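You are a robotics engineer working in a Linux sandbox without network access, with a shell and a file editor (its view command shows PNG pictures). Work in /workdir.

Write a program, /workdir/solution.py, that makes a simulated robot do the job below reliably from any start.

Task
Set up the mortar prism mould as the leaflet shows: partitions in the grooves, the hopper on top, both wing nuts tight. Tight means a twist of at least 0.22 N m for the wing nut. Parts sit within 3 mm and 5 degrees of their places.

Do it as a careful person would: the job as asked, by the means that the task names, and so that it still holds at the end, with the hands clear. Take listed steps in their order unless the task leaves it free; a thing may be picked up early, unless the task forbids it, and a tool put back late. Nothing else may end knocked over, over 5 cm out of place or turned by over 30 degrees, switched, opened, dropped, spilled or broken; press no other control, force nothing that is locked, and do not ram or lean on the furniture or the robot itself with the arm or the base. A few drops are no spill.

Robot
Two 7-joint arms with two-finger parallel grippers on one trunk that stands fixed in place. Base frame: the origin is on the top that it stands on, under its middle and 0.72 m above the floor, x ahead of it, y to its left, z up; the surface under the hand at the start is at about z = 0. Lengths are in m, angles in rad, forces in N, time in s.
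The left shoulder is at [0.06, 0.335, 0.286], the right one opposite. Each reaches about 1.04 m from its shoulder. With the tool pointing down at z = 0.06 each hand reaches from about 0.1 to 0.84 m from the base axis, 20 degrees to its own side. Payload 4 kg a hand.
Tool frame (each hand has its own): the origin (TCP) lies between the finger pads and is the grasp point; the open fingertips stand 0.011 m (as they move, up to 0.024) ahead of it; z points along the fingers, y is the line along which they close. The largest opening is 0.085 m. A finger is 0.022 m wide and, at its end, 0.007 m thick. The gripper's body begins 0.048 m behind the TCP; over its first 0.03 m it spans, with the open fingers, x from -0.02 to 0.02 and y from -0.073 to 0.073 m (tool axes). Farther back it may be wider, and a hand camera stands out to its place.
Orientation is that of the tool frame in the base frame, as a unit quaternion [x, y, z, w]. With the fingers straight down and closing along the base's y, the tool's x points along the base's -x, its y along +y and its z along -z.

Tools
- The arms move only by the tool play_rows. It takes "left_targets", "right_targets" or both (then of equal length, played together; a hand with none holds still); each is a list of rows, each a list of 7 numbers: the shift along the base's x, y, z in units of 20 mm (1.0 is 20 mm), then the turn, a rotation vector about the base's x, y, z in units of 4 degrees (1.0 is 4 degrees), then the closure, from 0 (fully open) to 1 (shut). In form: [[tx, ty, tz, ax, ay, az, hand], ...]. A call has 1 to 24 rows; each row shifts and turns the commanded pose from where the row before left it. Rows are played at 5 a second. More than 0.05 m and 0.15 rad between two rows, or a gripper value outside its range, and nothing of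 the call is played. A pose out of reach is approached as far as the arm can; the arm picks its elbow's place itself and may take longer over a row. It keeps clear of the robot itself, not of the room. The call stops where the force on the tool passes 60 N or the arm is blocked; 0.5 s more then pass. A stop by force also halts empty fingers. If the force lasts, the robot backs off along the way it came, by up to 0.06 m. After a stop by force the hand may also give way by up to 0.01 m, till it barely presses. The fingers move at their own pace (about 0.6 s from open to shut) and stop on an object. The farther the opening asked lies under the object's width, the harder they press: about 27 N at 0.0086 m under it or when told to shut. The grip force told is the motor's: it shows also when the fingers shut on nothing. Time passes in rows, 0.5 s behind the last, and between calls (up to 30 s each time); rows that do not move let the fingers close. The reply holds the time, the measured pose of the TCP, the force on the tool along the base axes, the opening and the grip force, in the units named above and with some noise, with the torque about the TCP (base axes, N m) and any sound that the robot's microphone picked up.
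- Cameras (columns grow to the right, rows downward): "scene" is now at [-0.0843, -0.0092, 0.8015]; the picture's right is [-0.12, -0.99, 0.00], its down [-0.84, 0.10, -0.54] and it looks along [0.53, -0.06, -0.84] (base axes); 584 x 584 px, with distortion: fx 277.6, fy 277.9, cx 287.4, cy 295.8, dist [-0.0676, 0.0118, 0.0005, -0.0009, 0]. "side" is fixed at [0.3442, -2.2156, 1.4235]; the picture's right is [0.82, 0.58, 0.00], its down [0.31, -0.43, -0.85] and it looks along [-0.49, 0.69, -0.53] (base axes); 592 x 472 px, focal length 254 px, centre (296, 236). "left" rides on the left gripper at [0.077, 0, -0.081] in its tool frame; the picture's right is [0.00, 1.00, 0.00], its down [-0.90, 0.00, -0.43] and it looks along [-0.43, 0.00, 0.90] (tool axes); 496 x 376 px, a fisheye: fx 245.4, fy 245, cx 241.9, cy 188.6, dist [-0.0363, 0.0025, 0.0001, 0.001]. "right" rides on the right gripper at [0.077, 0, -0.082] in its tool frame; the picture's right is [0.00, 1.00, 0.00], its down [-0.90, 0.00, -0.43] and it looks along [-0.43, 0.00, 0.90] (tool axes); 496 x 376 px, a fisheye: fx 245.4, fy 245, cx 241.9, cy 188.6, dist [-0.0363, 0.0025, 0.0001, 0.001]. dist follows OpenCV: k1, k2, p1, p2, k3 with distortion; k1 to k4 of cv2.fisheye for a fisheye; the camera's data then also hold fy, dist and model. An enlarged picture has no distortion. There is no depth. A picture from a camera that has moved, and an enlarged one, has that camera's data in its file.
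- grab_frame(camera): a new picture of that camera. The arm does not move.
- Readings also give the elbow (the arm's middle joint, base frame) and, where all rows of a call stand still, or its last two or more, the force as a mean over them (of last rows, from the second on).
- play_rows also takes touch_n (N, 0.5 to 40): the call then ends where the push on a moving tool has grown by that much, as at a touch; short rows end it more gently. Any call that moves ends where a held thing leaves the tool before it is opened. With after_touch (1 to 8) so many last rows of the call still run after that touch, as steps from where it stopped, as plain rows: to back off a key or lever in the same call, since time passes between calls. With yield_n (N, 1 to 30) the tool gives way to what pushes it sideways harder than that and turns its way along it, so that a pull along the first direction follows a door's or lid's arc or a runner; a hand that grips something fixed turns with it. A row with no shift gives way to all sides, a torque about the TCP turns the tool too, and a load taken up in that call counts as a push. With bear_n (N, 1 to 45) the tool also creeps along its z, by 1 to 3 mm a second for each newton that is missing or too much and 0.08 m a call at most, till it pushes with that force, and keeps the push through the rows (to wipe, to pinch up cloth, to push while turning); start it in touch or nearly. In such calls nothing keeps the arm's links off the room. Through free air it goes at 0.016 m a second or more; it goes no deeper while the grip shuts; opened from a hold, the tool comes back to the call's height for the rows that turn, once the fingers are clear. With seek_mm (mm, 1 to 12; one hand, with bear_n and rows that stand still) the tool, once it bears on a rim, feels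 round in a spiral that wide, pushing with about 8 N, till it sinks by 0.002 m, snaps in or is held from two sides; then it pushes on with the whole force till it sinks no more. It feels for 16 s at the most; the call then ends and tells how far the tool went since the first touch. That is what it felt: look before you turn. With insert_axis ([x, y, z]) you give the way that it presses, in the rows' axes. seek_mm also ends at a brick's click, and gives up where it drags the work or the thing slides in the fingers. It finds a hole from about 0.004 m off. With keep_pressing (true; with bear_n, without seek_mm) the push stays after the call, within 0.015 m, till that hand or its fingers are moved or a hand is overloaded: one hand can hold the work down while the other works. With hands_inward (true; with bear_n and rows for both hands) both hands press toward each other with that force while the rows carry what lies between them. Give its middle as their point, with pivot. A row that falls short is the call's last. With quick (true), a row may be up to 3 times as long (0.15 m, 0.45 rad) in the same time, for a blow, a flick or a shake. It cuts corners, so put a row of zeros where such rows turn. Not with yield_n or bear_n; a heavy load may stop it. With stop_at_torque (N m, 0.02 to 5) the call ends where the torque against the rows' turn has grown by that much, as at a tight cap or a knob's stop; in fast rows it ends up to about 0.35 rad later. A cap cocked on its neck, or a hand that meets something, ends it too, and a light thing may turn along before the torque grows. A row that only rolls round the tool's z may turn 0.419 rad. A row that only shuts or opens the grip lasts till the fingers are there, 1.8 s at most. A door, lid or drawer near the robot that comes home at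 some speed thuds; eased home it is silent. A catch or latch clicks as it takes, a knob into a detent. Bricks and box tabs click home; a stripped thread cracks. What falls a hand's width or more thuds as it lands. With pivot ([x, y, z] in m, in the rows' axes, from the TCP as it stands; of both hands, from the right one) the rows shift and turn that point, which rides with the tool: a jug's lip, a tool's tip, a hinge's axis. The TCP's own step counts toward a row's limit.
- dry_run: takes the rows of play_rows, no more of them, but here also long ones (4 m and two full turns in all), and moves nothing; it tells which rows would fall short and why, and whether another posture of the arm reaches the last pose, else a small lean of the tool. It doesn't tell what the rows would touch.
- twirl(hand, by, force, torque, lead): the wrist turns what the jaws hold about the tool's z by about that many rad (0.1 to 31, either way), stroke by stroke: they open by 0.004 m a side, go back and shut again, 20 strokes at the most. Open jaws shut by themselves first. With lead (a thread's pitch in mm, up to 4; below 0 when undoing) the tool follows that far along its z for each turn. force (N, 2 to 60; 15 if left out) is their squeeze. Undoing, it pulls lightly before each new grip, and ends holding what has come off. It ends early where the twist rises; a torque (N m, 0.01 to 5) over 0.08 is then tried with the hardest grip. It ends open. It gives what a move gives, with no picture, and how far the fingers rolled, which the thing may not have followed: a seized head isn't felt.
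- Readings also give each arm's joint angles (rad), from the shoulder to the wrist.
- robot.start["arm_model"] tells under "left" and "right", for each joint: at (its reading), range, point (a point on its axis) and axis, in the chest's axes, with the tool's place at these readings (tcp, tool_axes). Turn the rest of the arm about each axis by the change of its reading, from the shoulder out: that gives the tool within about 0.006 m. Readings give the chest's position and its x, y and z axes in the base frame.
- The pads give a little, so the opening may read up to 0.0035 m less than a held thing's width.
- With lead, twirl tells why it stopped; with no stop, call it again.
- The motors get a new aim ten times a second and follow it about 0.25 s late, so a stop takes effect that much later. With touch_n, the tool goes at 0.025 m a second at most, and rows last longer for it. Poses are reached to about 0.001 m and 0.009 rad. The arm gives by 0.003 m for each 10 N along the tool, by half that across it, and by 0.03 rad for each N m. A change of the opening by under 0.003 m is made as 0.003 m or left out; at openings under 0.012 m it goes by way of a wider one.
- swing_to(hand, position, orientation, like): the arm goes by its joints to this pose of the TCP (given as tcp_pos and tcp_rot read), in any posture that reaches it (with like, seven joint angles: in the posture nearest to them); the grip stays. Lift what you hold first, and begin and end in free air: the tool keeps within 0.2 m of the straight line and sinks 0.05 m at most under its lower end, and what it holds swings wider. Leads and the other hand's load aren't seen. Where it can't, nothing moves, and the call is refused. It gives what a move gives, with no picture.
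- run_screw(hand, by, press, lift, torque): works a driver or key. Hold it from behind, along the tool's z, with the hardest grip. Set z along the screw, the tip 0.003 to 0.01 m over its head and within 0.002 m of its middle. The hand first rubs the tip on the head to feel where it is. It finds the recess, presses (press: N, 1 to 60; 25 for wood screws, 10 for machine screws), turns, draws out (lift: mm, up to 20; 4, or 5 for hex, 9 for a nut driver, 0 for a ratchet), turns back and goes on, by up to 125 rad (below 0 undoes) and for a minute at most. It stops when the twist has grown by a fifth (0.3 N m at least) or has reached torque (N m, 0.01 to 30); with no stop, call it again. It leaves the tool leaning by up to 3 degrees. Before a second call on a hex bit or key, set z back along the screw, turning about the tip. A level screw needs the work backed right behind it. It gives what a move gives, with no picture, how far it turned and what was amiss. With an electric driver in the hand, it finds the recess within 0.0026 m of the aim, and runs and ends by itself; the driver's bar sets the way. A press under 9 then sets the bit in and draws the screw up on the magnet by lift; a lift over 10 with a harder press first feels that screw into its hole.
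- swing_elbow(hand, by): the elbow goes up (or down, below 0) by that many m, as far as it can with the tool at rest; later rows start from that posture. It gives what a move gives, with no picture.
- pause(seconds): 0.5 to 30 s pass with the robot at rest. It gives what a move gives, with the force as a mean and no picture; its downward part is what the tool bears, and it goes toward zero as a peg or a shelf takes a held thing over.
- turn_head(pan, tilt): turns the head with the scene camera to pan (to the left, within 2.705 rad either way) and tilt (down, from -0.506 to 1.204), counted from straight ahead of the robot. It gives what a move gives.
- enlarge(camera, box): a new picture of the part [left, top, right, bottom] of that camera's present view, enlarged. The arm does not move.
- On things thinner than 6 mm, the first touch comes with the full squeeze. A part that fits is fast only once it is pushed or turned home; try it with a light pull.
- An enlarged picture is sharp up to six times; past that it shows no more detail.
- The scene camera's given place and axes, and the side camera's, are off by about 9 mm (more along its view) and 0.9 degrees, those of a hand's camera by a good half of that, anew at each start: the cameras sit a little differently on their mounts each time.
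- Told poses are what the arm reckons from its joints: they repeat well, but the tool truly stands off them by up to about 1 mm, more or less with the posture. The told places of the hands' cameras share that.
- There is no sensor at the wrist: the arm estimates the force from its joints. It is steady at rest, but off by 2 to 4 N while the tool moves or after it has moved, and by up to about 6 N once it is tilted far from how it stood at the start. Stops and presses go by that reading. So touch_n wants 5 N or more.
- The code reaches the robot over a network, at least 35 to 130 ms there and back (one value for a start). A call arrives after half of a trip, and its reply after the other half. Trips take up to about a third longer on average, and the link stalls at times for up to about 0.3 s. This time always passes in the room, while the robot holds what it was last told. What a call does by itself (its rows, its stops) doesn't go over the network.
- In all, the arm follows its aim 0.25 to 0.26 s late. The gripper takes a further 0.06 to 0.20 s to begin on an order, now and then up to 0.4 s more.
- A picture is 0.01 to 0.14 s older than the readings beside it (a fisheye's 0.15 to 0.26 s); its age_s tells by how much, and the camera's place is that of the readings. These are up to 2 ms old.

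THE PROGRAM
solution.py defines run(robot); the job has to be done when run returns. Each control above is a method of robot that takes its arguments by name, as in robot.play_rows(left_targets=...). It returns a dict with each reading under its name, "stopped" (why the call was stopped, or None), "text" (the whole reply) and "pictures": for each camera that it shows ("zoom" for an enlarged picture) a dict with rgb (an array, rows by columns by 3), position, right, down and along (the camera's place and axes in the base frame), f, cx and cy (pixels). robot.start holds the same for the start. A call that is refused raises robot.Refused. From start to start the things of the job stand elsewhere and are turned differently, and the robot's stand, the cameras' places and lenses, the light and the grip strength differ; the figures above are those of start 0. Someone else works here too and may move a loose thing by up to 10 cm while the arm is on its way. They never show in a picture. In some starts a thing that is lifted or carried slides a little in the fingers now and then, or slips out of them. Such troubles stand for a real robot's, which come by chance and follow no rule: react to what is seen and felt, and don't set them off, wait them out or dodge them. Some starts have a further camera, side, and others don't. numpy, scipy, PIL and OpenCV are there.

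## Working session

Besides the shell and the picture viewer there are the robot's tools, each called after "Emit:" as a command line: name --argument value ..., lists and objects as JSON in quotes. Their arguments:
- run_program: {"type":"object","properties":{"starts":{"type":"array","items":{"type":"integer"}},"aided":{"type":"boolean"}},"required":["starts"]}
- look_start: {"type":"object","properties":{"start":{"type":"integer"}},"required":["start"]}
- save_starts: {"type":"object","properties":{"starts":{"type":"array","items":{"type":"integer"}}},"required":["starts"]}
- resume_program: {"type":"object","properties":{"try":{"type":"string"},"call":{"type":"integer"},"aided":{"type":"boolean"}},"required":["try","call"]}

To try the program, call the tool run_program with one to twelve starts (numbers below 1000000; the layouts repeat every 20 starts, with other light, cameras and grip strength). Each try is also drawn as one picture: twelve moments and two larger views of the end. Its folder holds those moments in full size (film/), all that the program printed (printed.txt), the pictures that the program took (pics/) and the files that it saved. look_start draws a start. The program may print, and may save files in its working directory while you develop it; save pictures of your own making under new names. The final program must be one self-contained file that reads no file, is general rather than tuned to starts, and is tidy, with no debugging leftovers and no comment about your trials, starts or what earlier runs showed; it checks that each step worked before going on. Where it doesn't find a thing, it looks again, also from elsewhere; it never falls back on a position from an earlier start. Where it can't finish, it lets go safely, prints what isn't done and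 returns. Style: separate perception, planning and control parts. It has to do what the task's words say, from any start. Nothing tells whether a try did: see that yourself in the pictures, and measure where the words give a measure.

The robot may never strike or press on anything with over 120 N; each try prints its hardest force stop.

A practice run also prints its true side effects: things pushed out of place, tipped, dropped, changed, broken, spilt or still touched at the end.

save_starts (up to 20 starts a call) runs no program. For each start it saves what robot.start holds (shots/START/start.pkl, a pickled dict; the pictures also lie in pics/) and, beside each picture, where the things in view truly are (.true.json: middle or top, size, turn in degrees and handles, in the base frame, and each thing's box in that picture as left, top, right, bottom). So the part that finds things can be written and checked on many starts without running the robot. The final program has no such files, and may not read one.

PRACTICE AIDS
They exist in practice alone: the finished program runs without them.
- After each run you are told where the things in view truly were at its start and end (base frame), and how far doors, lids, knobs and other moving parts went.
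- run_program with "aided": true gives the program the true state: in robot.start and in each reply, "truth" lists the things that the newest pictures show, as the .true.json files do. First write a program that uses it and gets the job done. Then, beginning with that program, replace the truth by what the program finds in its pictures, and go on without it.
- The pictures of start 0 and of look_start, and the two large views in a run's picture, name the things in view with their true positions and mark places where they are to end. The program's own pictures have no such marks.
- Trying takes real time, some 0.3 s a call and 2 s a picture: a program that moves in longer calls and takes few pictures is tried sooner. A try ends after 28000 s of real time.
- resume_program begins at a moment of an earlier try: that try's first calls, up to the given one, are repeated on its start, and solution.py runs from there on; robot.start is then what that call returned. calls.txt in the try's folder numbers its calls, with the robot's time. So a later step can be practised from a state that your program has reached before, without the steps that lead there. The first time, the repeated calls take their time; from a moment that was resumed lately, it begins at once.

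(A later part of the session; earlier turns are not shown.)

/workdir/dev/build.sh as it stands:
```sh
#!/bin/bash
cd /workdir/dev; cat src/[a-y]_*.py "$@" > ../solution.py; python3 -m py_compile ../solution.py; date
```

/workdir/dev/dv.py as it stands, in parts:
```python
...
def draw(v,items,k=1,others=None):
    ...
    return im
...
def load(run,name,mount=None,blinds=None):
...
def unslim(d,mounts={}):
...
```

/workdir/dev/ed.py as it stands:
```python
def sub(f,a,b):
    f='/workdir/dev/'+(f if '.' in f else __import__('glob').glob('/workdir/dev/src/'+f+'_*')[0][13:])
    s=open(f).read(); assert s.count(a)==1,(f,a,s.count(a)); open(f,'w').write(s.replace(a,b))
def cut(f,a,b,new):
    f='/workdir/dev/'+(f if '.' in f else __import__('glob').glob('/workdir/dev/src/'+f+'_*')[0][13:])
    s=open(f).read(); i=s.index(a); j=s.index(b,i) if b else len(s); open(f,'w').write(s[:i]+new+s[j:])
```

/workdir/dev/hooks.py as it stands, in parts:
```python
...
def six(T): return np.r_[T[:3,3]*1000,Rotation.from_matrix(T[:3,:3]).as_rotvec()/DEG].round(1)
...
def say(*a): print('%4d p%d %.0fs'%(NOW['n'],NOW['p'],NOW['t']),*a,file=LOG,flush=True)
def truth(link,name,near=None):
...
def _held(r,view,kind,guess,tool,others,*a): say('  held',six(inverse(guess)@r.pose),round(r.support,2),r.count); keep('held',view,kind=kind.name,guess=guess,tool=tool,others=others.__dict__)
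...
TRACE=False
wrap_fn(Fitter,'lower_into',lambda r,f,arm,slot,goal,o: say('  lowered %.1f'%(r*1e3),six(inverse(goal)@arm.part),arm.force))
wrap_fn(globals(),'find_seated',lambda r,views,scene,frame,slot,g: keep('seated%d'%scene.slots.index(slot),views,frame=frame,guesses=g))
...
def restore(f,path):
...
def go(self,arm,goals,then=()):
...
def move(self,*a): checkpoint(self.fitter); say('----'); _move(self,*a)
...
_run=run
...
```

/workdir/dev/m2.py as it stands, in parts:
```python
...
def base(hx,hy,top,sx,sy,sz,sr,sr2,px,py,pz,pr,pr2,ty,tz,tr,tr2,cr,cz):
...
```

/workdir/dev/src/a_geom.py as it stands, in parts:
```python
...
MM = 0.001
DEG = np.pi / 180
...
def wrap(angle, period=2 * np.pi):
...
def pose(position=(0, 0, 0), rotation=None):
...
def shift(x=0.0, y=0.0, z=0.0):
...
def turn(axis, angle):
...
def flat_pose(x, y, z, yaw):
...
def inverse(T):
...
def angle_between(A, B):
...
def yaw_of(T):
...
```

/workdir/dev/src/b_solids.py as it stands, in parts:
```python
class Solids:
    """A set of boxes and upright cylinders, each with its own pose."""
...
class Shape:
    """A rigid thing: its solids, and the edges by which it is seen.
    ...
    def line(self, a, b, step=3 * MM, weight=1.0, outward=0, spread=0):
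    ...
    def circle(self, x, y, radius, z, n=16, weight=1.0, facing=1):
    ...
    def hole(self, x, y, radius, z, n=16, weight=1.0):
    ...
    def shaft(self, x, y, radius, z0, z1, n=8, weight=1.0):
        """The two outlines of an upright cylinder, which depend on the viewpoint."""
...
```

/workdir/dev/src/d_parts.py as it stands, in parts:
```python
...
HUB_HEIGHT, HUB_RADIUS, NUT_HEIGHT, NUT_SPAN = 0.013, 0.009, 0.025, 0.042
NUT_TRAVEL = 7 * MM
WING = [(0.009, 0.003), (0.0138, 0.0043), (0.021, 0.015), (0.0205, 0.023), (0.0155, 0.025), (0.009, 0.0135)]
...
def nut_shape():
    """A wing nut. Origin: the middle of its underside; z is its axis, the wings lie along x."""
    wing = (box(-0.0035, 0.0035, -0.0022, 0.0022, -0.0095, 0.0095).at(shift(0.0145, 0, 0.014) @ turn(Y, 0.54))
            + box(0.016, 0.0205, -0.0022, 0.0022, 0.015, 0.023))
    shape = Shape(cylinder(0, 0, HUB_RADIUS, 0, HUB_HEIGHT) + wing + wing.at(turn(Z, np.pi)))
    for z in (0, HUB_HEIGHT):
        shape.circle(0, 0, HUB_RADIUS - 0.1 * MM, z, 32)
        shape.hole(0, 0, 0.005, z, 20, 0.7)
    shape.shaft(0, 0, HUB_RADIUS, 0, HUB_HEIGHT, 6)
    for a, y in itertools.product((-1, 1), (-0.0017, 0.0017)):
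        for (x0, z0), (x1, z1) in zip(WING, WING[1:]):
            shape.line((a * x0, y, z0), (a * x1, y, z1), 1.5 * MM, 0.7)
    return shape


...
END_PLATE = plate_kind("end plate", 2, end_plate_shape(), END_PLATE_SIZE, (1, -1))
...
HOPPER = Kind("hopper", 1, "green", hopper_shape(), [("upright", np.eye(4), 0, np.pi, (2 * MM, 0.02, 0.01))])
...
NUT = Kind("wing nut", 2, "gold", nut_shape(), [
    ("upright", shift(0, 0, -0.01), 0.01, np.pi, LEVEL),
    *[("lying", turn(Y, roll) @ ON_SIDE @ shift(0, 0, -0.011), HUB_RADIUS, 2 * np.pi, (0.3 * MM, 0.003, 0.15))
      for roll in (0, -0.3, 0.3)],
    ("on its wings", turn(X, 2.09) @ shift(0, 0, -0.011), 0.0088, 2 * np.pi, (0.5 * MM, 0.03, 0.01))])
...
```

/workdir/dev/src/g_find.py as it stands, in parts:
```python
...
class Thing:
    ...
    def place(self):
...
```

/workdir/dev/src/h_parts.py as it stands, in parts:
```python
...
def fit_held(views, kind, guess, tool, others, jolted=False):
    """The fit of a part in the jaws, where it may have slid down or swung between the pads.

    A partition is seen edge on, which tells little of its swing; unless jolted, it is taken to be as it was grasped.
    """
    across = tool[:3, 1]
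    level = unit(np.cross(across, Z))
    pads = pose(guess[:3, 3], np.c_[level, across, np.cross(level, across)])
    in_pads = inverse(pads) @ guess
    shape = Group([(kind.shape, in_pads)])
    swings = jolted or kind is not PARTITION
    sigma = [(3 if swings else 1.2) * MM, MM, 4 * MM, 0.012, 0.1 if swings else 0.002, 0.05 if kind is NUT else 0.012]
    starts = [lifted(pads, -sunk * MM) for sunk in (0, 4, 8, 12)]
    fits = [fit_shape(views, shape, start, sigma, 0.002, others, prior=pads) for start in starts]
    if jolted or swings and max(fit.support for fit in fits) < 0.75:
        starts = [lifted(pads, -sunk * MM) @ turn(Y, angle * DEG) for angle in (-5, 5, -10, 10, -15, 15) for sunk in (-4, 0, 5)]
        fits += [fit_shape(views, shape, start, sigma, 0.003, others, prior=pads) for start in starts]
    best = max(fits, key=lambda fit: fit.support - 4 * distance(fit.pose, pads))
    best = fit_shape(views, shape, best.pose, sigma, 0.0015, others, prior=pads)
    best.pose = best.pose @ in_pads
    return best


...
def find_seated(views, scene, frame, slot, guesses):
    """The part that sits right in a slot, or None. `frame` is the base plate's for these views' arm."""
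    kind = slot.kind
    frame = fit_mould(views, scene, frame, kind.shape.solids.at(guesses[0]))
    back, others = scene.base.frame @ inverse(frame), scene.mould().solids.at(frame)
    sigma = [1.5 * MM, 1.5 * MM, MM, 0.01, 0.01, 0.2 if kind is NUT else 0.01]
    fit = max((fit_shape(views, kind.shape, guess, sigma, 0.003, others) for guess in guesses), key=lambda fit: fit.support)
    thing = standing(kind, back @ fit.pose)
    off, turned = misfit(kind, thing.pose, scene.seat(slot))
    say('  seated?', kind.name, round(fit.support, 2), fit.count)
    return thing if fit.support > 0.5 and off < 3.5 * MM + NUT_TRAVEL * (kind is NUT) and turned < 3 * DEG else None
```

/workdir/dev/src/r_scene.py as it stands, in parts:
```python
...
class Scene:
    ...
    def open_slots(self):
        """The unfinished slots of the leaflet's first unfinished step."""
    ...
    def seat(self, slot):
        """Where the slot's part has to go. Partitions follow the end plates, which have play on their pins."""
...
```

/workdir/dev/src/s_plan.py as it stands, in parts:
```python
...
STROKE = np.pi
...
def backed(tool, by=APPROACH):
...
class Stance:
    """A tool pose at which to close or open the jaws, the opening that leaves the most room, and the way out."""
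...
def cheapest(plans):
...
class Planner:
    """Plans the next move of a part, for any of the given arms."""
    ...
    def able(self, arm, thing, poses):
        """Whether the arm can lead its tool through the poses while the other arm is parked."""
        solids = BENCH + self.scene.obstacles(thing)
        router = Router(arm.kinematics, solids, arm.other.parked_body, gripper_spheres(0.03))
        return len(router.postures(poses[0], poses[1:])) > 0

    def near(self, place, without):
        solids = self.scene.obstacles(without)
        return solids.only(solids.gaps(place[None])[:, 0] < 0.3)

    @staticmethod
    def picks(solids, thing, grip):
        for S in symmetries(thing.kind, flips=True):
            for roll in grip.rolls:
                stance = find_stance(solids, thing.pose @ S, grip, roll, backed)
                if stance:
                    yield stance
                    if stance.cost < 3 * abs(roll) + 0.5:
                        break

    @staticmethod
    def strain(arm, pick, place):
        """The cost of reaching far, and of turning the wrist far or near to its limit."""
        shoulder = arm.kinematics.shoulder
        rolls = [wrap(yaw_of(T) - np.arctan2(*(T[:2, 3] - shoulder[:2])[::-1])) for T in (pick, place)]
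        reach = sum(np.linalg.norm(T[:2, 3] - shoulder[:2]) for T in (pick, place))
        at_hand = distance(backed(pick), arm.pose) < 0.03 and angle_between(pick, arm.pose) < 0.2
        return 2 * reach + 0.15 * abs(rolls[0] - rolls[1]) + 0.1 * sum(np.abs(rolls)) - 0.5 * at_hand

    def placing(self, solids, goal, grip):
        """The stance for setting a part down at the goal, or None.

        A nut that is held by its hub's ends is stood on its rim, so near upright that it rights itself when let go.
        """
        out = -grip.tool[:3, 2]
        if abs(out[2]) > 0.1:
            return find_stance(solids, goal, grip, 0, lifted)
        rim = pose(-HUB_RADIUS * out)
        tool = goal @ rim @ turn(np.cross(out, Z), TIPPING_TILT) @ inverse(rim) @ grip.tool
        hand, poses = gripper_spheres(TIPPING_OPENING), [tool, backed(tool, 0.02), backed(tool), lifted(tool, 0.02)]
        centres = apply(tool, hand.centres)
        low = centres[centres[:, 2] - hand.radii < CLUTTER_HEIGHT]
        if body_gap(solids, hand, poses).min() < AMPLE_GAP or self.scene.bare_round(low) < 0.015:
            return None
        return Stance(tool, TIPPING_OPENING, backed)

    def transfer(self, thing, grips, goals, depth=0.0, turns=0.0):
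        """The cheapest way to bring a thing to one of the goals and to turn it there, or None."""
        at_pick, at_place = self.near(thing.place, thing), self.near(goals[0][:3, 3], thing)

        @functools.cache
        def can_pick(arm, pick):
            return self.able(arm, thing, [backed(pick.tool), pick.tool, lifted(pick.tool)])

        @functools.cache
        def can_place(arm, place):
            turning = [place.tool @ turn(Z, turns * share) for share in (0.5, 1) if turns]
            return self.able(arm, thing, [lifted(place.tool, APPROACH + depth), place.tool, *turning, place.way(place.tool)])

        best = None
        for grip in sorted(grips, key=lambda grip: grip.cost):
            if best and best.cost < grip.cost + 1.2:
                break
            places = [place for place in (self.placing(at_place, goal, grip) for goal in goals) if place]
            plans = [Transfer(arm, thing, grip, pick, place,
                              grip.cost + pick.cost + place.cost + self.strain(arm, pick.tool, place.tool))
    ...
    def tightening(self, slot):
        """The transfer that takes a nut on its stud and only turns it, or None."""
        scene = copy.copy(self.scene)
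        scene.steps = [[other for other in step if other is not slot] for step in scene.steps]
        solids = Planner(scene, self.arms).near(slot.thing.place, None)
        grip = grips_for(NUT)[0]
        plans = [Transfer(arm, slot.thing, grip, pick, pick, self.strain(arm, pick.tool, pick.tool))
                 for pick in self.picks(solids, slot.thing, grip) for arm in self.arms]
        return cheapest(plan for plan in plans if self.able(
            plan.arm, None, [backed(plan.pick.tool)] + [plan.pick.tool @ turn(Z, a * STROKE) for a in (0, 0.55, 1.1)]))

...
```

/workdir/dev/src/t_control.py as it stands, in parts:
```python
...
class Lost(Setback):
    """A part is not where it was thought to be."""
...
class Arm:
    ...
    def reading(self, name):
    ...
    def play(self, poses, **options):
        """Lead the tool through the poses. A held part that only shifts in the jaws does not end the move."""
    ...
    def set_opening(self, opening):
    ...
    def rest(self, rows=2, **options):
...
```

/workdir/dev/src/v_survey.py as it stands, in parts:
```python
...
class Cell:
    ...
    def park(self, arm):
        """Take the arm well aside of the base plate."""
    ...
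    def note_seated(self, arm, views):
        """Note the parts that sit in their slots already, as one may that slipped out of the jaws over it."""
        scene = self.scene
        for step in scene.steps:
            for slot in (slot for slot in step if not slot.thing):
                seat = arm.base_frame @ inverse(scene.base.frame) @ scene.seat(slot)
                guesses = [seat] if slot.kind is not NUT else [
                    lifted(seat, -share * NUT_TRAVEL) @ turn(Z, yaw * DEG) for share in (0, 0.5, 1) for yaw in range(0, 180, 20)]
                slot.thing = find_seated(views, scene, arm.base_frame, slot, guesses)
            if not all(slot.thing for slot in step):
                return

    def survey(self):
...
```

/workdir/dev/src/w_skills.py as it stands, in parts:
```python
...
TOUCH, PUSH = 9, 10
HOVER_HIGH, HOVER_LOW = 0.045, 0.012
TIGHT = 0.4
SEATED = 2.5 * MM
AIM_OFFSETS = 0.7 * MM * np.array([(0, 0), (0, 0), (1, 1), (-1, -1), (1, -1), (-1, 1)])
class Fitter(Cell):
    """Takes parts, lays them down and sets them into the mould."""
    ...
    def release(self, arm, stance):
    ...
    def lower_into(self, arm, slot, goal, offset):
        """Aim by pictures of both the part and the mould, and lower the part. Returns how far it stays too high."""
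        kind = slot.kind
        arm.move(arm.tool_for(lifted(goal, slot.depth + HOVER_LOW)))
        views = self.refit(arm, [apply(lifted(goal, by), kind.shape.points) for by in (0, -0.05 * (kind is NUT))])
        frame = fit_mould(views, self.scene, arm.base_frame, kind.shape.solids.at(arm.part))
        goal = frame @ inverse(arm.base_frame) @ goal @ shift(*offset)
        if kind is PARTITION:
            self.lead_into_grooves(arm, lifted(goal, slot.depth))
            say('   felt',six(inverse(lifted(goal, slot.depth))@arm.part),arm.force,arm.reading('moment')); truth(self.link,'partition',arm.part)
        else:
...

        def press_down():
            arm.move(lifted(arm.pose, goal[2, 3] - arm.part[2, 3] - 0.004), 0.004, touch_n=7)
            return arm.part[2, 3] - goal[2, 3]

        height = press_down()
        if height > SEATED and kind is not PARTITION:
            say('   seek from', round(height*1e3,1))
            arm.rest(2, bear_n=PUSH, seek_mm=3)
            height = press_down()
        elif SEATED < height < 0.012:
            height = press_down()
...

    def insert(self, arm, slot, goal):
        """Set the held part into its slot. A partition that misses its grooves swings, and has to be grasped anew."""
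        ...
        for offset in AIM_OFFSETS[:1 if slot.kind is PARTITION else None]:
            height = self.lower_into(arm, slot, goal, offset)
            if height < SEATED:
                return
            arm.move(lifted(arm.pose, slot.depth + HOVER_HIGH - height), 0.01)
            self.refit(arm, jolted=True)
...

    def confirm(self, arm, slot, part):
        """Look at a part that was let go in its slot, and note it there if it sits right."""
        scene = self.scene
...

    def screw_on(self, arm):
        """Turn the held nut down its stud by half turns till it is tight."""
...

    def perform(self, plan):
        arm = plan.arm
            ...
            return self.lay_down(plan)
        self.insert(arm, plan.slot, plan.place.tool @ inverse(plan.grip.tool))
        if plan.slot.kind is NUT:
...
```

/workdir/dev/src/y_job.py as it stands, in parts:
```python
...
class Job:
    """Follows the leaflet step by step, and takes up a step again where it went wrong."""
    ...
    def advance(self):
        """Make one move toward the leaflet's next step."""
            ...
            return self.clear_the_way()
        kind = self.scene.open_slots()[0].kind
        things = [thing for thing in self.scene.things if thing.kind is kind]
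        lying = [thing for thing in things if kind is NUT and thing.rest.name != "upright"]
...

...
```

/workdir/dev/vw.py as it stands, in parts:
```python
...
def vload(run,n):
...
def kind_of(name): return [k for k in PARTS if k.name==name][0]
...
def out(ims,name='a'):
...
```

```bash
cd /workdir/dev && cat dv.py vw.py && sed -n 95,209p src/e_view.py
```

```text
import glob,pickle,json,time
exec(''.join(open(f).read() for f in sorted(glob.glob('/workdir/dev/src/[a-y]_*.py'))))
from util import start,truth,save,grid
np.set_printoptions(precision=4,suppress=True,linewidth=170)
def ortho(v,T,x0,x1,y0,y1,z=0,res=0.0005,gridstep=None):
    xs=np.arange(x0,x1,res); ys=np.arange(y1,y0,-res)
    P=np.stack(np.broadcast_arrays(xs[None,:],ys[:,None],z),-1)
    im=sample(v.rgb,v.project(apply(T,P))).copy()
    if gridstep:
        for x in np.arange(np.ceil(x0/gridstep),x1/gridstep)*gridstep:
            for y in np.arange(np.ceil(y0/gridstep),y1/gridstep)*gridstep:
                cv2.circle(im,(round((x-x0)/res),round((y1-y)/res)),1 if abs(x)>1e-6 and abs(y)>1e-6 else 2,(0,255,255),-1)
    return im
def draw(v,items,k=1,others=None):
    im=cv2.resize(v.rgb,None,fx=k,fy=k,interpolation=cv2.INTER_CUBIC)
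    for sh,T in items:
        p=apply(T,sh.edges(apply(inverse(T),v.eye))[:,:3])
        s=v.sees(p,sh.solids.grown(-0.3*MM).at(T)+(others or Solids()))
        for u in (v.project(p[s])+0.5)*k-0.5: cv2.circle(im,tuple(np.round(u*16).astype(int)),8,(0,255,255),-1,cv2.LINE_AA,4)
    return im
def six(T): return np.r_[T[:3,3]*1000,Rotation.from_matrix(T[:3,:3]).as_rotvec()/DEG].round(2)
def load(run,name,mount=None,blinds=None):
    d=glob.glob(f'/workdir/runs/{run:03d}_*')[0] if isinstance(run,int) else run
    f=glob.glob(f'{d}/pics/{name:03d}_*.png')[0]
    p=json.load(open(f[:-4]+'.json')); p['rgb']=cv2.imread(f)[...,::-1].copy()
    return View(p,mount or Mount(),blinds)
def unslim(d,mounts={}):
    v=View.__new__(View); v.rgb=d['rgb']; v.height,v.width=v.rgb.shape[:2]; v.told=d['told']
    v.mount=mounts.setdefault((d['mount'],d['error'].tobytes()),Mount()); v.mount.error=d['error']
    v.blinds=Solids(*d['blinds']); v.arms=Spheres(*d['arms']); v.f=d['f']; v.centre=d['centre']; v.model=d['model']; v.dist=d['dist']
    v.smooth=cv2.GaussianBlur(v.rgb.astype(np.float32),(0,0),0.7); v.tone=np.log(v.smooth+25); return v
def survey(s):
    d=pickle.load(open(sorted(glob.glob(f'/workdir/runs/*_start{s}/survey.pkl'))[-1],'rb'))
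    d['views']=[unslim(v) for v in d['views']]; return d
from dv import *
import sys
def vload(run,n):
    f=glob.glob(f'/workdir/runs/{run}/v{n:03d}_*.pkl')[0]; d=pickle.load(open(f,'rb')); d['views']=[unslim(v) for v in d.get('views') or [d['view']]]; d['view']=d['views'][0]; return d
def fat_thing(a,b,*c): k=(BASE,*PARTS)[a]; return Thing(k,k.rests[b],*c)
def kind_of(name): return [k for k in PARTS if k.name==name][0]
def state(run,n=None):
    fs=sorted(glob.glob(f'/workdir/runs/{run}/state*.pkl')); f=[f for f in fs if n is None or int(f[-8:-4])<=n][-1]
    d=pickle.load(open(f,'rb')); sc=Scene()
    sc.room=Solids(**d['room']); sc.base=fat_thing(*d['base']); sc.things=[fat_thing(*t) for t in d['things']]; sc.spots,sc.elbow_room=d['spots']
    for s,(seat,t) in zip(sc.slots,d['slots']): s.seat,s.thing=seat,t and fat_thing(*t)
    return sc,d
def out(ims,name='a'):
    h=max(i.shape[0] for i in ims); cv2.imwrite(f'/workdir/pics/{name}.png',np.hstack([np.pad(i,((0,h-i.shape[0]),(0,0),(0,0))) for i in ims])[...,::-1])

def disc(radius):
    return cv2.getStructuringElement(cv2.MORPH_ELLIPSE, (2 * radius + 1,) * 2)


def silhouette(pieces, size):
    """A mask of the convex pieces, each given by the pixels of its corners."""
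    mask = np.zeros(size, np.uint8)
    for corners in (np.clip(pieces, -4000, 4000) * 8).astype(np.int32):
        cv2.fillConvexPoly(mask, cv2.convexHull(corners), 1, shift=3)
    return mask


def sample(image, pixels):
    """The image at a two-dimensional array of pixel places."""
    pixels = np.clip(pixels, -9, 9999).astype(np.float32)
    return cv2.remap(image, pixels[..., 0], pixels[..., 1], cv2.INTER_LINEAR, borderMode=cv2.BORDER_REPLICATE)


class EdgeProfiles:
    """The picture's edge strength across each visible edge point of a shape."""

    STEPS = np.arange(-20, 21)

    def __init__(self, view, shape, T, reach, others):
        rows = shape.edges(apply(inverse(T), view.eye))
        screens = shape.solids.grown(-0.3 * MM).at(T) + others.grown(0.5 * MM)
        rows = rows[view.sees(apply(T, rows[:, :3]), screens)]
        self.points, tangents, self.outward, spread = np.split(rows[:, :12], 4, axis=1)
        self.weights = rows[:, 12]
        self.view, self.count = view, len(rows)
        if not self.count:
            return
        placed = apply(T, self.points)
        self.pixels = view.project(placed)
        along = unit(view.project(apply(T, self.points + 0.1 * MM * tangents)) - self.pixels)
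        self.normals = along[:, ::-1] * (1, -1)
        self.scale = view.f[0] / np.maximum(apply(inverse(view.camera), placed)[:, 2], 0.02)
        stride = np.maximum(reach * self.scale / 14, 0.5)
        self.offsets = stride[:, None] * self.STEPS
        across = self.pixels[:, None] + self.offsets[..., None] * self.normals[:, None]
        span = np.maximum(stride, 1.0)[:, None, None] * self.normals[:, None]

        def contrast(at):
            slope = sum(sample(view.tone, at + span + side * along[:, None])
                        - sample(view.tone, at - span + side * along[:, None]) for side in (-1.5, 0, 1.5)) / 3
            return np.sqrt((slope ** 2).mean(axis=2))

        apart = (view.project(apply(T, self.points + spread)) - self.pixels)[:, None]
        strength = np.sqrt(contrast(across + apart) * contrast(across - apart)) if spread.any() else contrast(across)
        before, after = np.roll(strength, 1, axis=1), np.roll(strength, -1, axis=1)
        peak = (strength > before) & (strength >= after) & view.inside(across)
        peak[:, [0, -1]] = False
        bend = np.minimum(before - 2 * strength + after, -1e-6)
        self.offsets = self.offsets + peak * stride[:, None] * 0.5 * (before - after) / bend
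        self.peaks = peak * strength ** 2 / (strength ** 2 + 0.07 ** 2) * (0.5 + 0.5 * np.minimum(strength / 0.4, 1))

    def shifts(self, T, swell, camera=None):
        """How far, in pixels, each edge point moves across its edge under another pose."""
        points = apply(T, self.points + swell * self.outward)
        return ((self.view.project(points, camera) - self.pixels) * self.normals).sum(1)


class Fit:
    """A fitted pose, the share of its edges that the pictures show, and its uncertainty."""

    def __init__(self, T, support=0.0, count=0, sigma=np.full(6, np.inf)):
        self.pose, self.support, self.count, self.sigma = T, support, count, sigma


def fit_shape(views, shape, guess, sigma, reach, others=None, mount=None, prior=None):
    """Fit a shape's pose, and a camera's mount if given, to the edges in the views.

    The pose may leave `prior` (the guess by default) by about `sigma`: three shifts and three
    turns in its own frame. Edges are sought as far as `reach` from their guessed places. Bevels
    and glare make a thing look a little thinner or thicker, so that swell is fitted too.
    """
    others = Solids() if others is None else others
    prior = guess if prior is None else prior
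    sigma = np.array([*sigma, *([5 * MM] * 3 + [0.7 * DEG] * 3 if mount else []), 0.3 * MM])
    poses = [inverse(prior) @ guess] + ([mount.error] if mount else [])
    x = np.concatenate([np.r_[T[:3, 3], Rotation.from_matrix(T[:3, :3]).as_rotvec()] for T in poses] + [[0.0]])

    def shifts(profiles, x):
        T = prior @ small_motion(x)
        error = small_motion(x[6:]) if mount else None
        return np.concatenate([p.shifts(T, x[-1], p.view.told @ error if p.view.mount is mount else None)
                               for p in profiles])

    for window in (reach, max(reach / 2.5, 0.6 * MM), 0.5 * MM):
        profiles = [EdgeProfiles(v, shape, prior @ small_motion(x), window, others) for v in views]
        profiles = [p for p in profiles if p.count]
        if not profiles:
            return Fit(guess)
        now = shifts(profiles, x)
        J = np.stack([(shifts(profiles, x + step) - now) / 1e-5 for step in 1e-5 * np.eye(len(x))], axis=1)
        offsets, peaks, scale, weights = (np.concatenate([getattr(p, name) for p in profiles])
                                          for name in ("offsets", "peaks", "scale", "weights"))
        offsets = offsets - now[:, None]
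        noise = np.hypot(0.5, 0.15 * MM * scale)
        change = np.zeros(len(x))
        for width in np.geomspace(0.7 * window, 0.25 * window, 8):
            spread = np.hypot(noise, width * scale)
            likely = peaks * np.exp(-0.5 * ((offsets - (J @ change)[:, None]) / spread[:, None]) ** 2)
            total = likely.sum(1)
            target = (likely * offsets).sum(1) / np.maximum(total, 1e-9)
            trust = weights * total / (total + 0.15) / spread ** 2 / 4
            normal = (J.T * trust) @ J + np.diag(sigma ** -2.0)
            change = np.linalg.solve(normal, J.T @ (trust * target) - x / sigma ** 2)
        x = x + change
        if mount:
            mount.error = small_motion(x[6:])
    close = np.abs(offsets - (J @ change)[:, None]) < 2.2 * noise[:, None]
    support = np.average(np.minimum((peaks * close).max(1) / 0.4, 1), weights=weights)
    return Fit(prior @ small_motion(x), float(support), len(weights), np.sqrt(np.diag(np.linalg.inv(normal)))[:6])
```

```bash
cd /workdir/dev && export OMP_NUM_THREADS=1 && cat > /tmp/x.py <<'E'
from vw import *
ims=[]
for run,n in (('040_start2',77),('040_start2',99)):
    d=vload(run,n); v=d['view']; g=d['guess']
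    r=fit_held(d['views'],NUT,g,d['tool'],Solids(**d['others']))
    print(six(inverse(g)@r.pose),r.support,r.sigma*1e3, v.rgb.shape)
    ims+= [draw(v,[(NUT.shape,g)],1),draw(v,[(NUT.shape,r.pose)],1)]
out(ims)
E
python3 - < /tmp/x.py
```

```text
[-1.08 -0.14 -2.01 -0.11 -1.02 -0.01] 0.9202192353771423 [ 0.7057  0.107   0.8088  6.1517 14.1062  4.5505] (496, 496, 3)
[-1.65 -0.03 -1.86  0.24 -0.02  0.36] 0.9429579887560898 [ 0.7219  0.1024  0.8167  5.9397 14.0357  4.4958] (496, 496, 3)
```

View /workdir/pics/a.png

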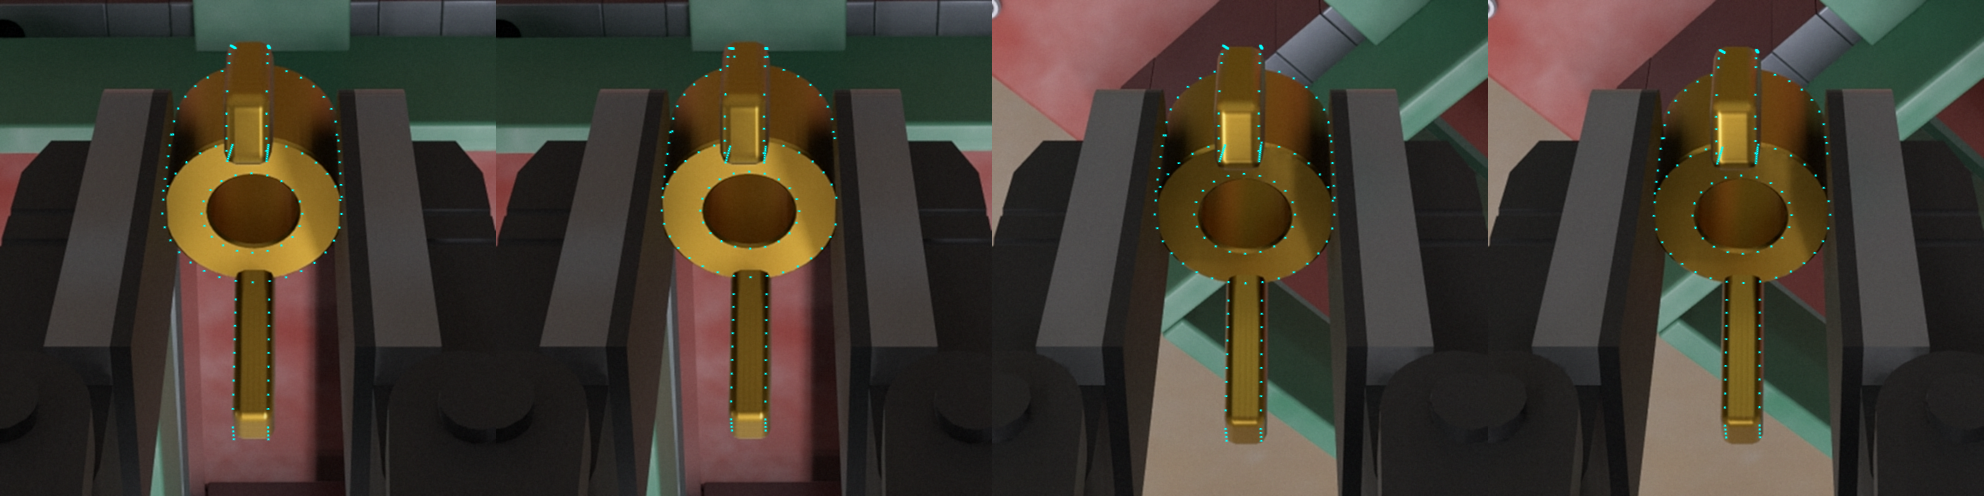

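```bash
cd /workdir/dev && export OMP_NUM_THREADS=1 && cat > /tmp/x.py <<'E'
from vw import *
for kindname in ('wing nut','sleeve'):
  for f in sorted(glob.glob('/workdir/runs/0[34]*/v*_held.pkl')):
    d=pickle.load(open(f,'rb'))
    if d.get('kind')!=kindname or 'views' not in d or 'tool' not in d: continue
    g=d['guess']; tool=d['tool']; it=inverse(tool)@g
    if abs(it[1,2])>0.5 or abs(it[1,3])>2e-5: continue
    vs=[unslim(v) for v in d['views']]; k=kind_of(kindname)
    r=fit_held(vs,k,g,tool,Solids(**d['others']))
    print(f[14:],kindname,(inverse(tool)@r.pose)[:3,3]*1e3-it[:3,3]*1e3,round(r.support,2), it[:3,3]*1e3)
E
python3 - < /tmp/x.py
```

```text
040_start2/v077_held.pkl wing nut [-1.0794  0.1434  2.0058] 0.92 [-0.      0.     27.4052]
040_start2/v099_held.pkl wing nut [-1.649   0.0293  1.8587] 0.94 [ 0.      0.     27.4052]
040_start8/v094_held.pkl wing nut [-2.0447 -0.3357  2.5159] 0.9 [ 0.      0.     27.4052]
040_start8/v113_held.pkl wing nut [-2.0547  0.8978  1.3099] 0.92 [ 0.      0.     27.4052]
039_start12/v060_held.pkl sleeve [0.0833 0.4597 0.6086] 0.93 [ 0.      0.     21.2552]
039_start12/v077_held.pkl sleeve [ 0.7303 -0.4773  0.9801] 0.93 [ 0.      0.     21.2552]
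040_start2/v062_held.pkl sleeve [-0.1592 -0.606   0.1332] 0.95 [ 0.      0.     21.2552]
040_start2/v066_held.pkl sleeve [-0.4456  0.0051 -0.0596] 0.9 [ 0.      0.     27.2552]
040_start2/v067_held.pkl sleeve [-0.3126 -0.298   0.5504] 0.92 [-0.4456  0.0051 27.1956]
040_start8/v079_held.pkl sleeve [-0.5726 -0.0528 -0.1733] 0.94 [ 0.      0.     21.2552]
040_start8/v083_held.pkl sleeve [-1.6204  1.0888  0.6143] 0.92 [ 0.      0.     21.2552]
```

```bash
cd /workdir/dev && export OMP_NUM_THREADS=1 && cat > /tmp/x.py <<'E'
from vw import *
def nut2(rt,rh,wy,rs):
    shape = Shape(NUT.shape.solids)
    for z in (0, HUB_HEIGHT):
        shape.circle(0, 0, rt*MM, z, 32)
        shape.hole(0, 0, rh*MM, z, 20, 0.7)
    shape.shaft(0, 0, rs*MM, 0, HUB_HEIGHT, 6)
    for a, y in itertools.product((-1, 1), (-wy*MM, wy*MM)):
        for (x0, z0), (x1, z1) in zip(WING, WING[1:]):
            shape.line((a * x0, y, z0), (a * x1, y, z1), 1.5 * MM, 0.7)
    return shape
D=[vload(*a) for a in (('040_start2',77),('040_start2',99),('040_start8',94),('040_start8',113))]
for p in ((8.9,5,1.7,9),(8.9,4.7,1.7,9),(8.75,4.7,1.7,9),(8.75,4.8,1.7,8.9),(8.75,4.7,2.0,9),(8.75,4.7,1.5,9),(8.65,4.7,1.7,8.9),(8.85,4.6,1.7,9)):
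    NUT.shape=nut2(*p); res=[]
    for d in D:
        r=fit_held(d['views'],NUT,d['guess'],d['tool'],Solids(**d['others']))
        res.append([*((inverse(d['tool'])@r.pose)[:3,3]-(inverse(d['tool'])@d['guess'])[:3,3])*1e3,r.support])
    print(p,np.mean(res,axis=0))
E
python3 - < /tmp/x.py
```

```text
(8.9, 5, 1.7, 9) [-1.7069  0.1837  1.9226  0.9199]
(8.9, 4.7, 1.7, 9) [-0.7757  0.1829  0.7003  0.931 ]
(8.75, 4.7, 1.7, 9) [-0.2706  0.2002  0.0324  0.9381]
(8.75, 4.8, 1.7, 8.9) [-0.5008  0.1815  0.3503  0.9405]
(8.75, 4.7, 2.0, 9) [-0.6074  0.2022  0.5046  0.932 ]
(8.75, 4.7, 1.5, 9) [-0.159   0.2254 -0.1635  0.9259]
(8.65, 4.7, 1.7, 8.9) [ 0.0958  0.2114 -0.4505  0.9416]
(8.85, 4.6, 1.7, 9) [-0.3031  0.1876  0.0747  0.9389]
```

```bash
cd /workdir/dev && cat > /tmp/e.py <<'E'
from ed import *
sub('d','''        shape.circle(0, 0, HUB_RADIUS - 0.1 * MM, z, 32)
        shape.hole(0, 0, 0.005, z, 20, 0.7)''','''        shape.circle(0, 0, HUB_RADIUS - 0.25 * MM, z, 32)
        shape.hole(0, 0, 0.0047, z, 20, 0.7)''')
sub('h','''    sigma = [(3 if swings else 1.2) * MM, MM, 4 * MM,''','''    sideways = 3 * MM if jolted or kind in (END_PLATE, HOPPER) else MM
    sigma = [sideways, MM, 4 * MM,''')
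cut('w','    def screw_on','    def perform','''    @staticmethod
    def start_thread(arm, stud):
        """Give the held nut its first half turn, about the stud."""
        tool = inverse(stud) @ arm.pose
        arm.play([stud @ turn(Z, -angle) @ tool for angle in np.linspace(0, STROKE, 25)[1:]], stop_at_torque=0.3)
        say('started',arm.pose[:3,3],arm.opening,arm.force,arm.reading('moment')); truth(self_link(arm),'nut',arm.pose)

    @staticmethod
    def stroke(arm):
        """Turn the nut in the jaws by half a turn at the most. Returns whether it has come tight."""
        turned, step = 0.0, 0.26
        while turned < STROKE - 0.02:
            start, angles = arm.pose, np.arange(STROKE - turned, 0.01, -step)[::-1]
            stopped = arm.play([start @ turn(Z, angle) for angle in angles[:24]], stop_at_torque=0.15)
            arm.rest(3)
            turned += wrap(yaw_of(start) - yaw_of(arm.pose) - 1.5) + 1.5
            say('stroke',arm.pose[:3,3],round(turned/DEG),arm.opening,arm.force,arm.reading('moment')); truth(self_link(arm),'nut',arm.pose)
            if arm.twist > TIGHT:
                return True
            if stopped:
                step = 0.05
        return False

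    def tighten(self, plan):
        """Turn a nut down its stud till it is tight. The jaws stay at one height, and the nut sinks between them."""
        arm, slot, tool = plan.arm, plan.slot, plan.pick.tool
        self.park(arm.other)
        arm.set_opening(CLEAR_OF_WINGS)
        self.go(arm, [backed(tool)], [tool @ turn(Z, share * STROKE) for share in (0, 0.5, 1)])
        nut = self.confirm(arm, slot, arm.base_frame @ inverse(self.scene.base.frame) @ slot.thing.pose)
        level = self.scene.seat(slot)[2, 3] - NUT_TRAVEL
        tool = min((flat_pose(*nut[:2, 3], level, yaw_of(nut) + yaw) @ plan.grip.tool for yaw in (0, np.pi)),
                   key=lambda T: angle_between(T, tool))
        if arm.move(backed(tool, 0.03)) or arm.move(tool, 0.005, touch_n=TOUCH):
            self.release(arm, Stance(tool, CLEAR_OF_WINGS, lifted))
            raise Lost("the jaws do not get round the wing nut")
        for _ in range(MOST_STROKES):
            arm.set_opening(0)
            slot.tight = self.stroke(arm)
            if slot.tight:
                break
            arm.set_opening(CLEAR_OF_WINGS)
            arm.play([tool @ turn(Z, angle) for angle in np.linspace(STROKE, 0, 11)[1:]])
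        nut = arm.pose @ inverse(plan.grip.tool)
        self.release(arm, Stance(tool, CLEAR_OF_WINGS, lifted))
        self.confirm(arm, slot, nut)

''')
cut('w','        self.insert(arm, plan.slot',None,'''        goal = self.insert(arm, plan.slot, plan.place.tool @ inverse(plan.grip.tool))
        if plan.slot.kind is NUT:
            self.start_thread(arm, goal)
        part = arm.part
        self.release(arm, plan.place)
        self.confirm(arm, plan.slot, part)
''')
sub('w','''        """Aim by pictures of both the part and the mould, and lower the part. Returns how far it stays too high."""''','''        """Aim by pictures of both the part and the mould, and lower the part. Returns the goal as they show it."""''')
sub('w','''        goal = frame @ inverse(arm.base_frame) @ goal @ shift(*offset)
''','''        seen = frame @ inverse(arm.base_frame) @ goal
        goal = seen @ shift(*offset)
''')
sub('w','''            height = press_down()
        elif SEATED < height < 0.012:
            height = press_down()
        return height
''','''            press_down()
        elif SEATED < height < 0.012:
            press_down()
        return seen
''')
sub('w','''            height = self.lower_into(arm, slot, goal, offset)
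            if height < SEATED:
                return
''','''            seen = self.lower_into(arm, slot, goal, offset)
            height = arm.part[2, 3] - seen[2, 3]
            if height < SEATED:
                return seen
''')
sub('w','''        """Look at a part that was let go in its slot, and note it there if it sits right."""''','''        """Look at a part that was let go in its slot, and note it there if it sits right. Returns its pose as seen."""''')
sub('w','''        slot.thing = find_seated(views, scene, arm.base_frame, slot, guesses)
        if not slot.thing:
            raise Lost(f"the {slot.kind.name} does not sit right")
''','''        slot.thing, seen = find_seated(views, scene, arm.base_frame, slot, guesses)
        if not slot.thing:
            raise Lost(f"the {slot.kind.name} does not sit right")
        return seen
''')
sub('w','TIGHT = 0.4\n','TIGHT, MOST_STROKES, CLEAR_OF_WINGS = 0.4, 18, NUT_SPAN + 0.012\n')
sub('v','slot.thing = find_seated(views, scene, arm.base_frame, slot, guesses)','slot.thing, _ = find_seated(views, scene, arm.base_frame, slot, guesses)')
sub('h','''    """The part that sits right in a slot, or None. `frame` is the base plate's for these views' arm."""''','''    """The part that sits right in a slot, or None; and its pose for these views' arm, whose `frame` of the base plate is given."""''')
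sub('h','''    return thing if fit.support > 0.5 and off < 3.5 * MM + NUT_TRAVEL * (kind is NUT) and turned < 3 * DEG else None''','''    return thing if fit.support > 0.5 and off < 3.5 * MM + NUT_TRAVEL * (kind is NUT) and turned < 3 * DEG else None, fit.pose''')
sub('s','''        return cheapest(plan for plan in plans if self.able(''','''        for plan in plans:
            plan.slot = slot
        return cheapest(plan for plan in plans if self.able(''')
sub('y','''        kind = self.scene.open_slots()[0].kind
        things =''','''        for slot in self.scene.open_slots():
            if slot.thing:
                plan = Planner(self.scene, self.arms).tightening(slot)
                if not plan:
                    raise Lost("no way is found to turn a wing nut")
                return self.fitter.tighten(plan)
        kind = self.scene.open_slots()[0].kind
        things =''')
sub('hooks.py',"say('  lowered %.1f'%(r*1e3),six(inverse(goal)@arm.part),arm.force))","say('  lowered',six(inverse(r)@arm.part),arm.force))\ndef self_link(arm): return arm.link")
E
python3 - < /tmp/e.py
cat > p13.py <<'E'
LIMIT=1100
def jrun(self):
    f=self.fitter; restore(f,'/workdir/runs/040_start2/state0377.pkl'); self.surveyed=True
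    self.advance()
    _stroke=Fitter.stroke
    def stroke(arm):
        r=_stroke(arm)
        if r:
            for k in range(40):
                st=arm.play([arm.pose@turn(Z,.05)]); arm.rest(3); say('more',round(yaw_of(arm.pose)/DEG),arm.opening,arm.force,arm.reading('moment')); truth(f.link,'nut',arm.pose)
                if st or arm.twist<0.2: break
        return r
    f.stroke=stroke
    self.advance()
Job.run=jrun
E
./build.sh hooks.py p13.py; sed -n 374,379p ../runs/040_start2/calls.txt | cut -c1-150
```

```text
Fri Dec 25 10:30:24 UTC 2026
374 519.6 s play_rows
375 521.0 s play_rows
376 521.9 s play_rows
377 522.0 s grab_frame
378 525.6 s play_rows
379 528.1 s play_rows
```

Emit:
resume_program --try "040_start2" --call 377 --aided true

```text
start 2: the program ran to its end; ended at 522 s after 0 calls; force stops 0; side effects: none; picture: runs/041_start2/film.png
truly, at the start (base frame, m): partition plate middle [0.39, 0.392, 0.02], turned 168.0 degrees; partition plate middle [0.518, 0.228, 0.02], turned -91.0 degrees; partition plate middle [0.338, 0.23, 0.025], turned 0.0 degrees; partition plate middle [0.338, 0.186, 0.025], turned 0.0 degrees; grooved end plate middle [0.338, 0.142, 0.025], turned -90.0 degrees; grooved end plate middle [0.338, 0.098, 0.025], turned -90.0 degrees; filling hopper middle [0.352, -0.32, 0.014], turned -3.0 degrees; clamp sleeve middle [0.446, -0.208, 0.013], turned 89.0 degrees; clamp sleeve middle [0.45, -0.09, 0.013], turned 137.0 degrees; wing nut middle [0.462, 0.064, 0.009], turned -98.0 degrees; wing nut middle [0.452, -0.025, 0.009], turned -73.0 degrees; leaflet middle [0.644, -0.101, 0.133], turned -89.0 degrees
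truly, at the end (base frame, m): partition plate middle [0.409, -0.093, 0.032], turned 90.0 degrees; partition plate middle [0.358, -0.093, 0.032], turned -90.0 degrees; partition plate middle [0.258, -0.093, 0.032], turned -90.0 degrees; partition plate middle [0.308, -0.093, 0.032], turned -90.0 degrees; grooved end plate middle [0.334, -0.005, 0.032], turned 90.0 degrees; grooved end plate middle [0.333, -0.179, 0.032], turned -90.0 degrees; filling hopper middle [0.333, -0.091, 0.066], turned 90.0 degrees; clamp sleeve middle [0.334, 0.036, 0.071], turned 119.0 degrees; clamp sleeve middle [0.333, -0.219, 0.071], turned 136.0 degrees; wing nut middle [0.496, -0.209, 0.013], turned 174.0 degrees; wing nut middle [0.494, -0.128, 0.013], turned -158.0 degrees; leaflet middle [0.644, -0.101, 0.133], turned -89.0 degrees; steel roller middle [0.451, -0.555, 0.021], turned -90.0 degrees; steel roller middle [0.295, -0.555, 0.021], turned -90.0 degrees; steel roller middle [0.451, -0.617, 0.021], turned -90.0 degrees; steel roller middle [0.295, -0.617, 0.021], turned -90.0 degrees
```

```bash
cd /workdir/dev && cat ../runs/041_start2/log.txt | tail -20
```

```text
   0 p0 0s Traceback (most recent call last):
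  File "solution.py", line 2533, in run
    try: _run(robot); say('END')
         ~~~~^^^^^^^
  File "solution.py", line 2446, in run
    Job(robot).run()
    ~~~^^^^^^^
  File "solution.py", line 2381, in __init__
    self.fitter = Fitter(robot)
                  ~~~~~~^^^^^^^
  File "solution.py", line 2033, in __init__
    self.left, self.right = self.arms = Arm(self.link, "left"), Arm(self.link, "right")
                                        ~~~^^^^^^^^^^^^^^^^^^^
  File "solution.py", line 1887, in __init__
    self.lens = View(start["pictures"][side], Mount())
                     ~~~~~~~~~~~~~~~~~^^^^^^
KeyError: 'left'
```

Emit:
resume_program --try "040_start2" --call 376 --aided true

```text
start 2: the program ran to its end; ended at 522 s after 0 calls; force stops 0; side effects: none; picture: runs/042_start2/film.png
truly, at the start (base frame, m): partition plate middle [0.39, 0.392, 0.02], turned 168.0 degrees; partition plate middle [0.518, 0.228, 0.02], turned -91.0 degrees; partition plate middle [0.338, 0.23, 0.025], turned 0.0 degrees; partition plate middle [0.338, 0.186, 0.025], turned 0.0 degrees; grooved end plate middle [0.338, 0.142, 0.025], turned -90.0 degrees; grooved end plate middle [0.338, 0.098, 0.025], turned -90.0 degrees; filling hopper middle [0.352, -0.32, 0.014], turned -3.0 degrees; clamp sleeve middle [0.446, -0.208, 0.013], turned 89.0 degrees; clamp sleeve middle [0.45, -0.09, 0.013], turned 137.0 degrees; wing nut middle [0.462, 0.064, 0.009], turned -98.0 degrees; wing nut middle [0.452, -0.025, 0.009], turned -73.0 degrees; leaflet middle [0.644, -0.101, 0.133], turned -89.0 degrees
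truly, at the end (base frame, m): partition plate middle [0.409, -0.093, 0.032], turned 90.0 degrees; partition plate middle [0.358, -0.093, 0.032], turned -90.0 degrees; partition plate middle [0.258, -0.093, 0.032], turned -90.0 degrees; partition plate middle [0.308, -0.093, 0.032], turned -90.0 degrees; grooved end plate middle [0.334, -0.005, 0.032], turned 90.0 degrees; grooved end plate middle [0.333, -0.179, 0.032], turned -90.0 degrees; filling hopper middle [0.333, -0.091, 0.066], turned 90.0 degrees; clamp sleeve middle [0.334, 0.036, 0.071], turned 119.0 degrees; clamp sleeve middle [0.333, -0.219, 0.071], turned 136.0 degrees; wing nut middle [0.496, -0.209, 0.013], turned 174.0 degrees; wing nut middle [0.494, -0.128, 0.013], turned -158.0 degrees; leaflet middle [0.644, -0.101, 0.133], turned -89.0 degrees; steel roller middle [0.451, -0.555, 0.021], turned -90.0 degrees; steel roller middle [0.295, -0.555, 0.021], turned -90.0 degrees; steel roller middle [0.451, -0.617, 0.021], turned -90.0 degrees; steel roller middle [0.295, -0.617, 0.021], turned -90.0 degrees
```

```bash
cd /workdir/dev && cat ../runs/042_start2/log.txt | cut -c1-190
```

```text
   0 p0 0s Traceback (most recent call last):
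  File "solution.py", line 2533, in run
    try: _run(robot); say('END')
         ~~~~^^^^^^^
  File "solution.py", line 2446, in run
    Job(robot).run()
    ~~~^^^^^^^
  File "solution.py", line 2381, in __init__
    self.fitter = Fitter(robot)
                  ~~~~~~^^^^^^^
  File "solution.py", line 2033, in __init__
    self.left, self.right = self.arms = Arm(self.link, "left"), Arm(self.link, "right")
                                        ~~~^^^^^^^^^^^^^^^^^^^
  File "solution.py", line 1887, in __init__
    self.lens = View(start["pictures"][side], Mount())
                     ~~~~~~~~~~~~~~~~~^^^^^^
KeyError: 'left'
```

```bash
cd /workdir/dev && cat > /tmp/e.py <<'E'
from ed import *
sub('hooks.py','''    try: _run(robot); say('END')''','''    try:
        for c in ('left','right','scene'):
            if c not in robot.start.setdefault('pictures',{}): robot.start['pictures'][c]=robot.grab_frame(camera=c)['pictures'][c]
        _run(robot); say('END')''')
E
python3 - < /tmp/e.py; ./build.sh hooks.py p13.py
```

```text
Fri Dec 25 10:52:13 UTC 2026
```

Emit:
resume_program --try "040_start2" --call 376 --aided true

```text
start 2: the program ran to its end; ended at 1100 s after 606 calls; force stops 0; side effects: pm nut0 is still touched; picture: runs/043_start2/film.png
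truly, at the start (base frame, m): partition plate middle [0.39, 0.392, 0.02], turned 168.0 degrees; partition plate middle [0.518, 0.228, 0.02], turned -91.0 degrees; partition plate middle [0.338, 0.23, 0.025], turned 0.0 degrees; partition plate middle [0.338, 0.186, 0.025], turned 0.0 degrees; grooved end plate middle [0.338, 0.142, 0.025], turned -90.0 degrees; grooved end plate middle [0.338, 0.098, 0.025], turned -90.0 degrees; filling hopper middle [0.352, -0.32, 0.014], turned -3.0 degrees; clamp sleeve middle [0.446, -0.208, 0.013], turned 89.0 degrees; clamp sleeve middle [0.45, -0.09, 0.013], turned 137.0 degrees; wing nut middle [0.462, 0.064, 0.009], turned -98.0 degrees; wing nut middle [0.452, -0.025, 0.009], turned -73.0 degrees; leaflet middle [0.644, -0.101, 0.133], turned -89.0 degrees
truly, at the end (base frame, m): partition plate middle [0.409, -0.093, 0.032], turned 90.0 degrees; partition plate middle [0.358, -0.093, 0.032], turned -90.0 degrees; partition plate middle [0.258, -0.093, 0.032], turned -90.0 degrees; partition plate middle [0.308, -0.093, 0.032], turned -90.0 degrees; grooved end plate middle [0.334, -0.005, 0.032], turned 90.0 degrees; grooved end plate middle [0.333, -0.179, 0.032], turned -90.0 degrees; filling hopper middle [0.333, -0.09, 0.069], turned 90.0 degrees; clamp sleeve middle [0.333, 0.037, 0.07], turned 119.0 degrees; clamp sleeve middle [0.333, -0.22, 0.077], turned 137.0 degrees; wing nut middle [0.333, 0.036, 0.096], turned -134.0 degrees; wing nut middle [0.494, -0.128, 0.013], turned -158.0 degrees; steel roller middle [0.295, -0.555, 0.021], turned -90.0 degrees; steel roller middle [0.295, -0.617, 0.021], turned -90.0 degrees; steel roller middle [0.451, -0.555, 0.021], turned -90.0 degrees; steel roller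 middle [0.451, -0.617, 0.021], turned -90.0 degrees; steel roller middle [0.295, -0.679, 0.021], turned -90.0 degrees
```

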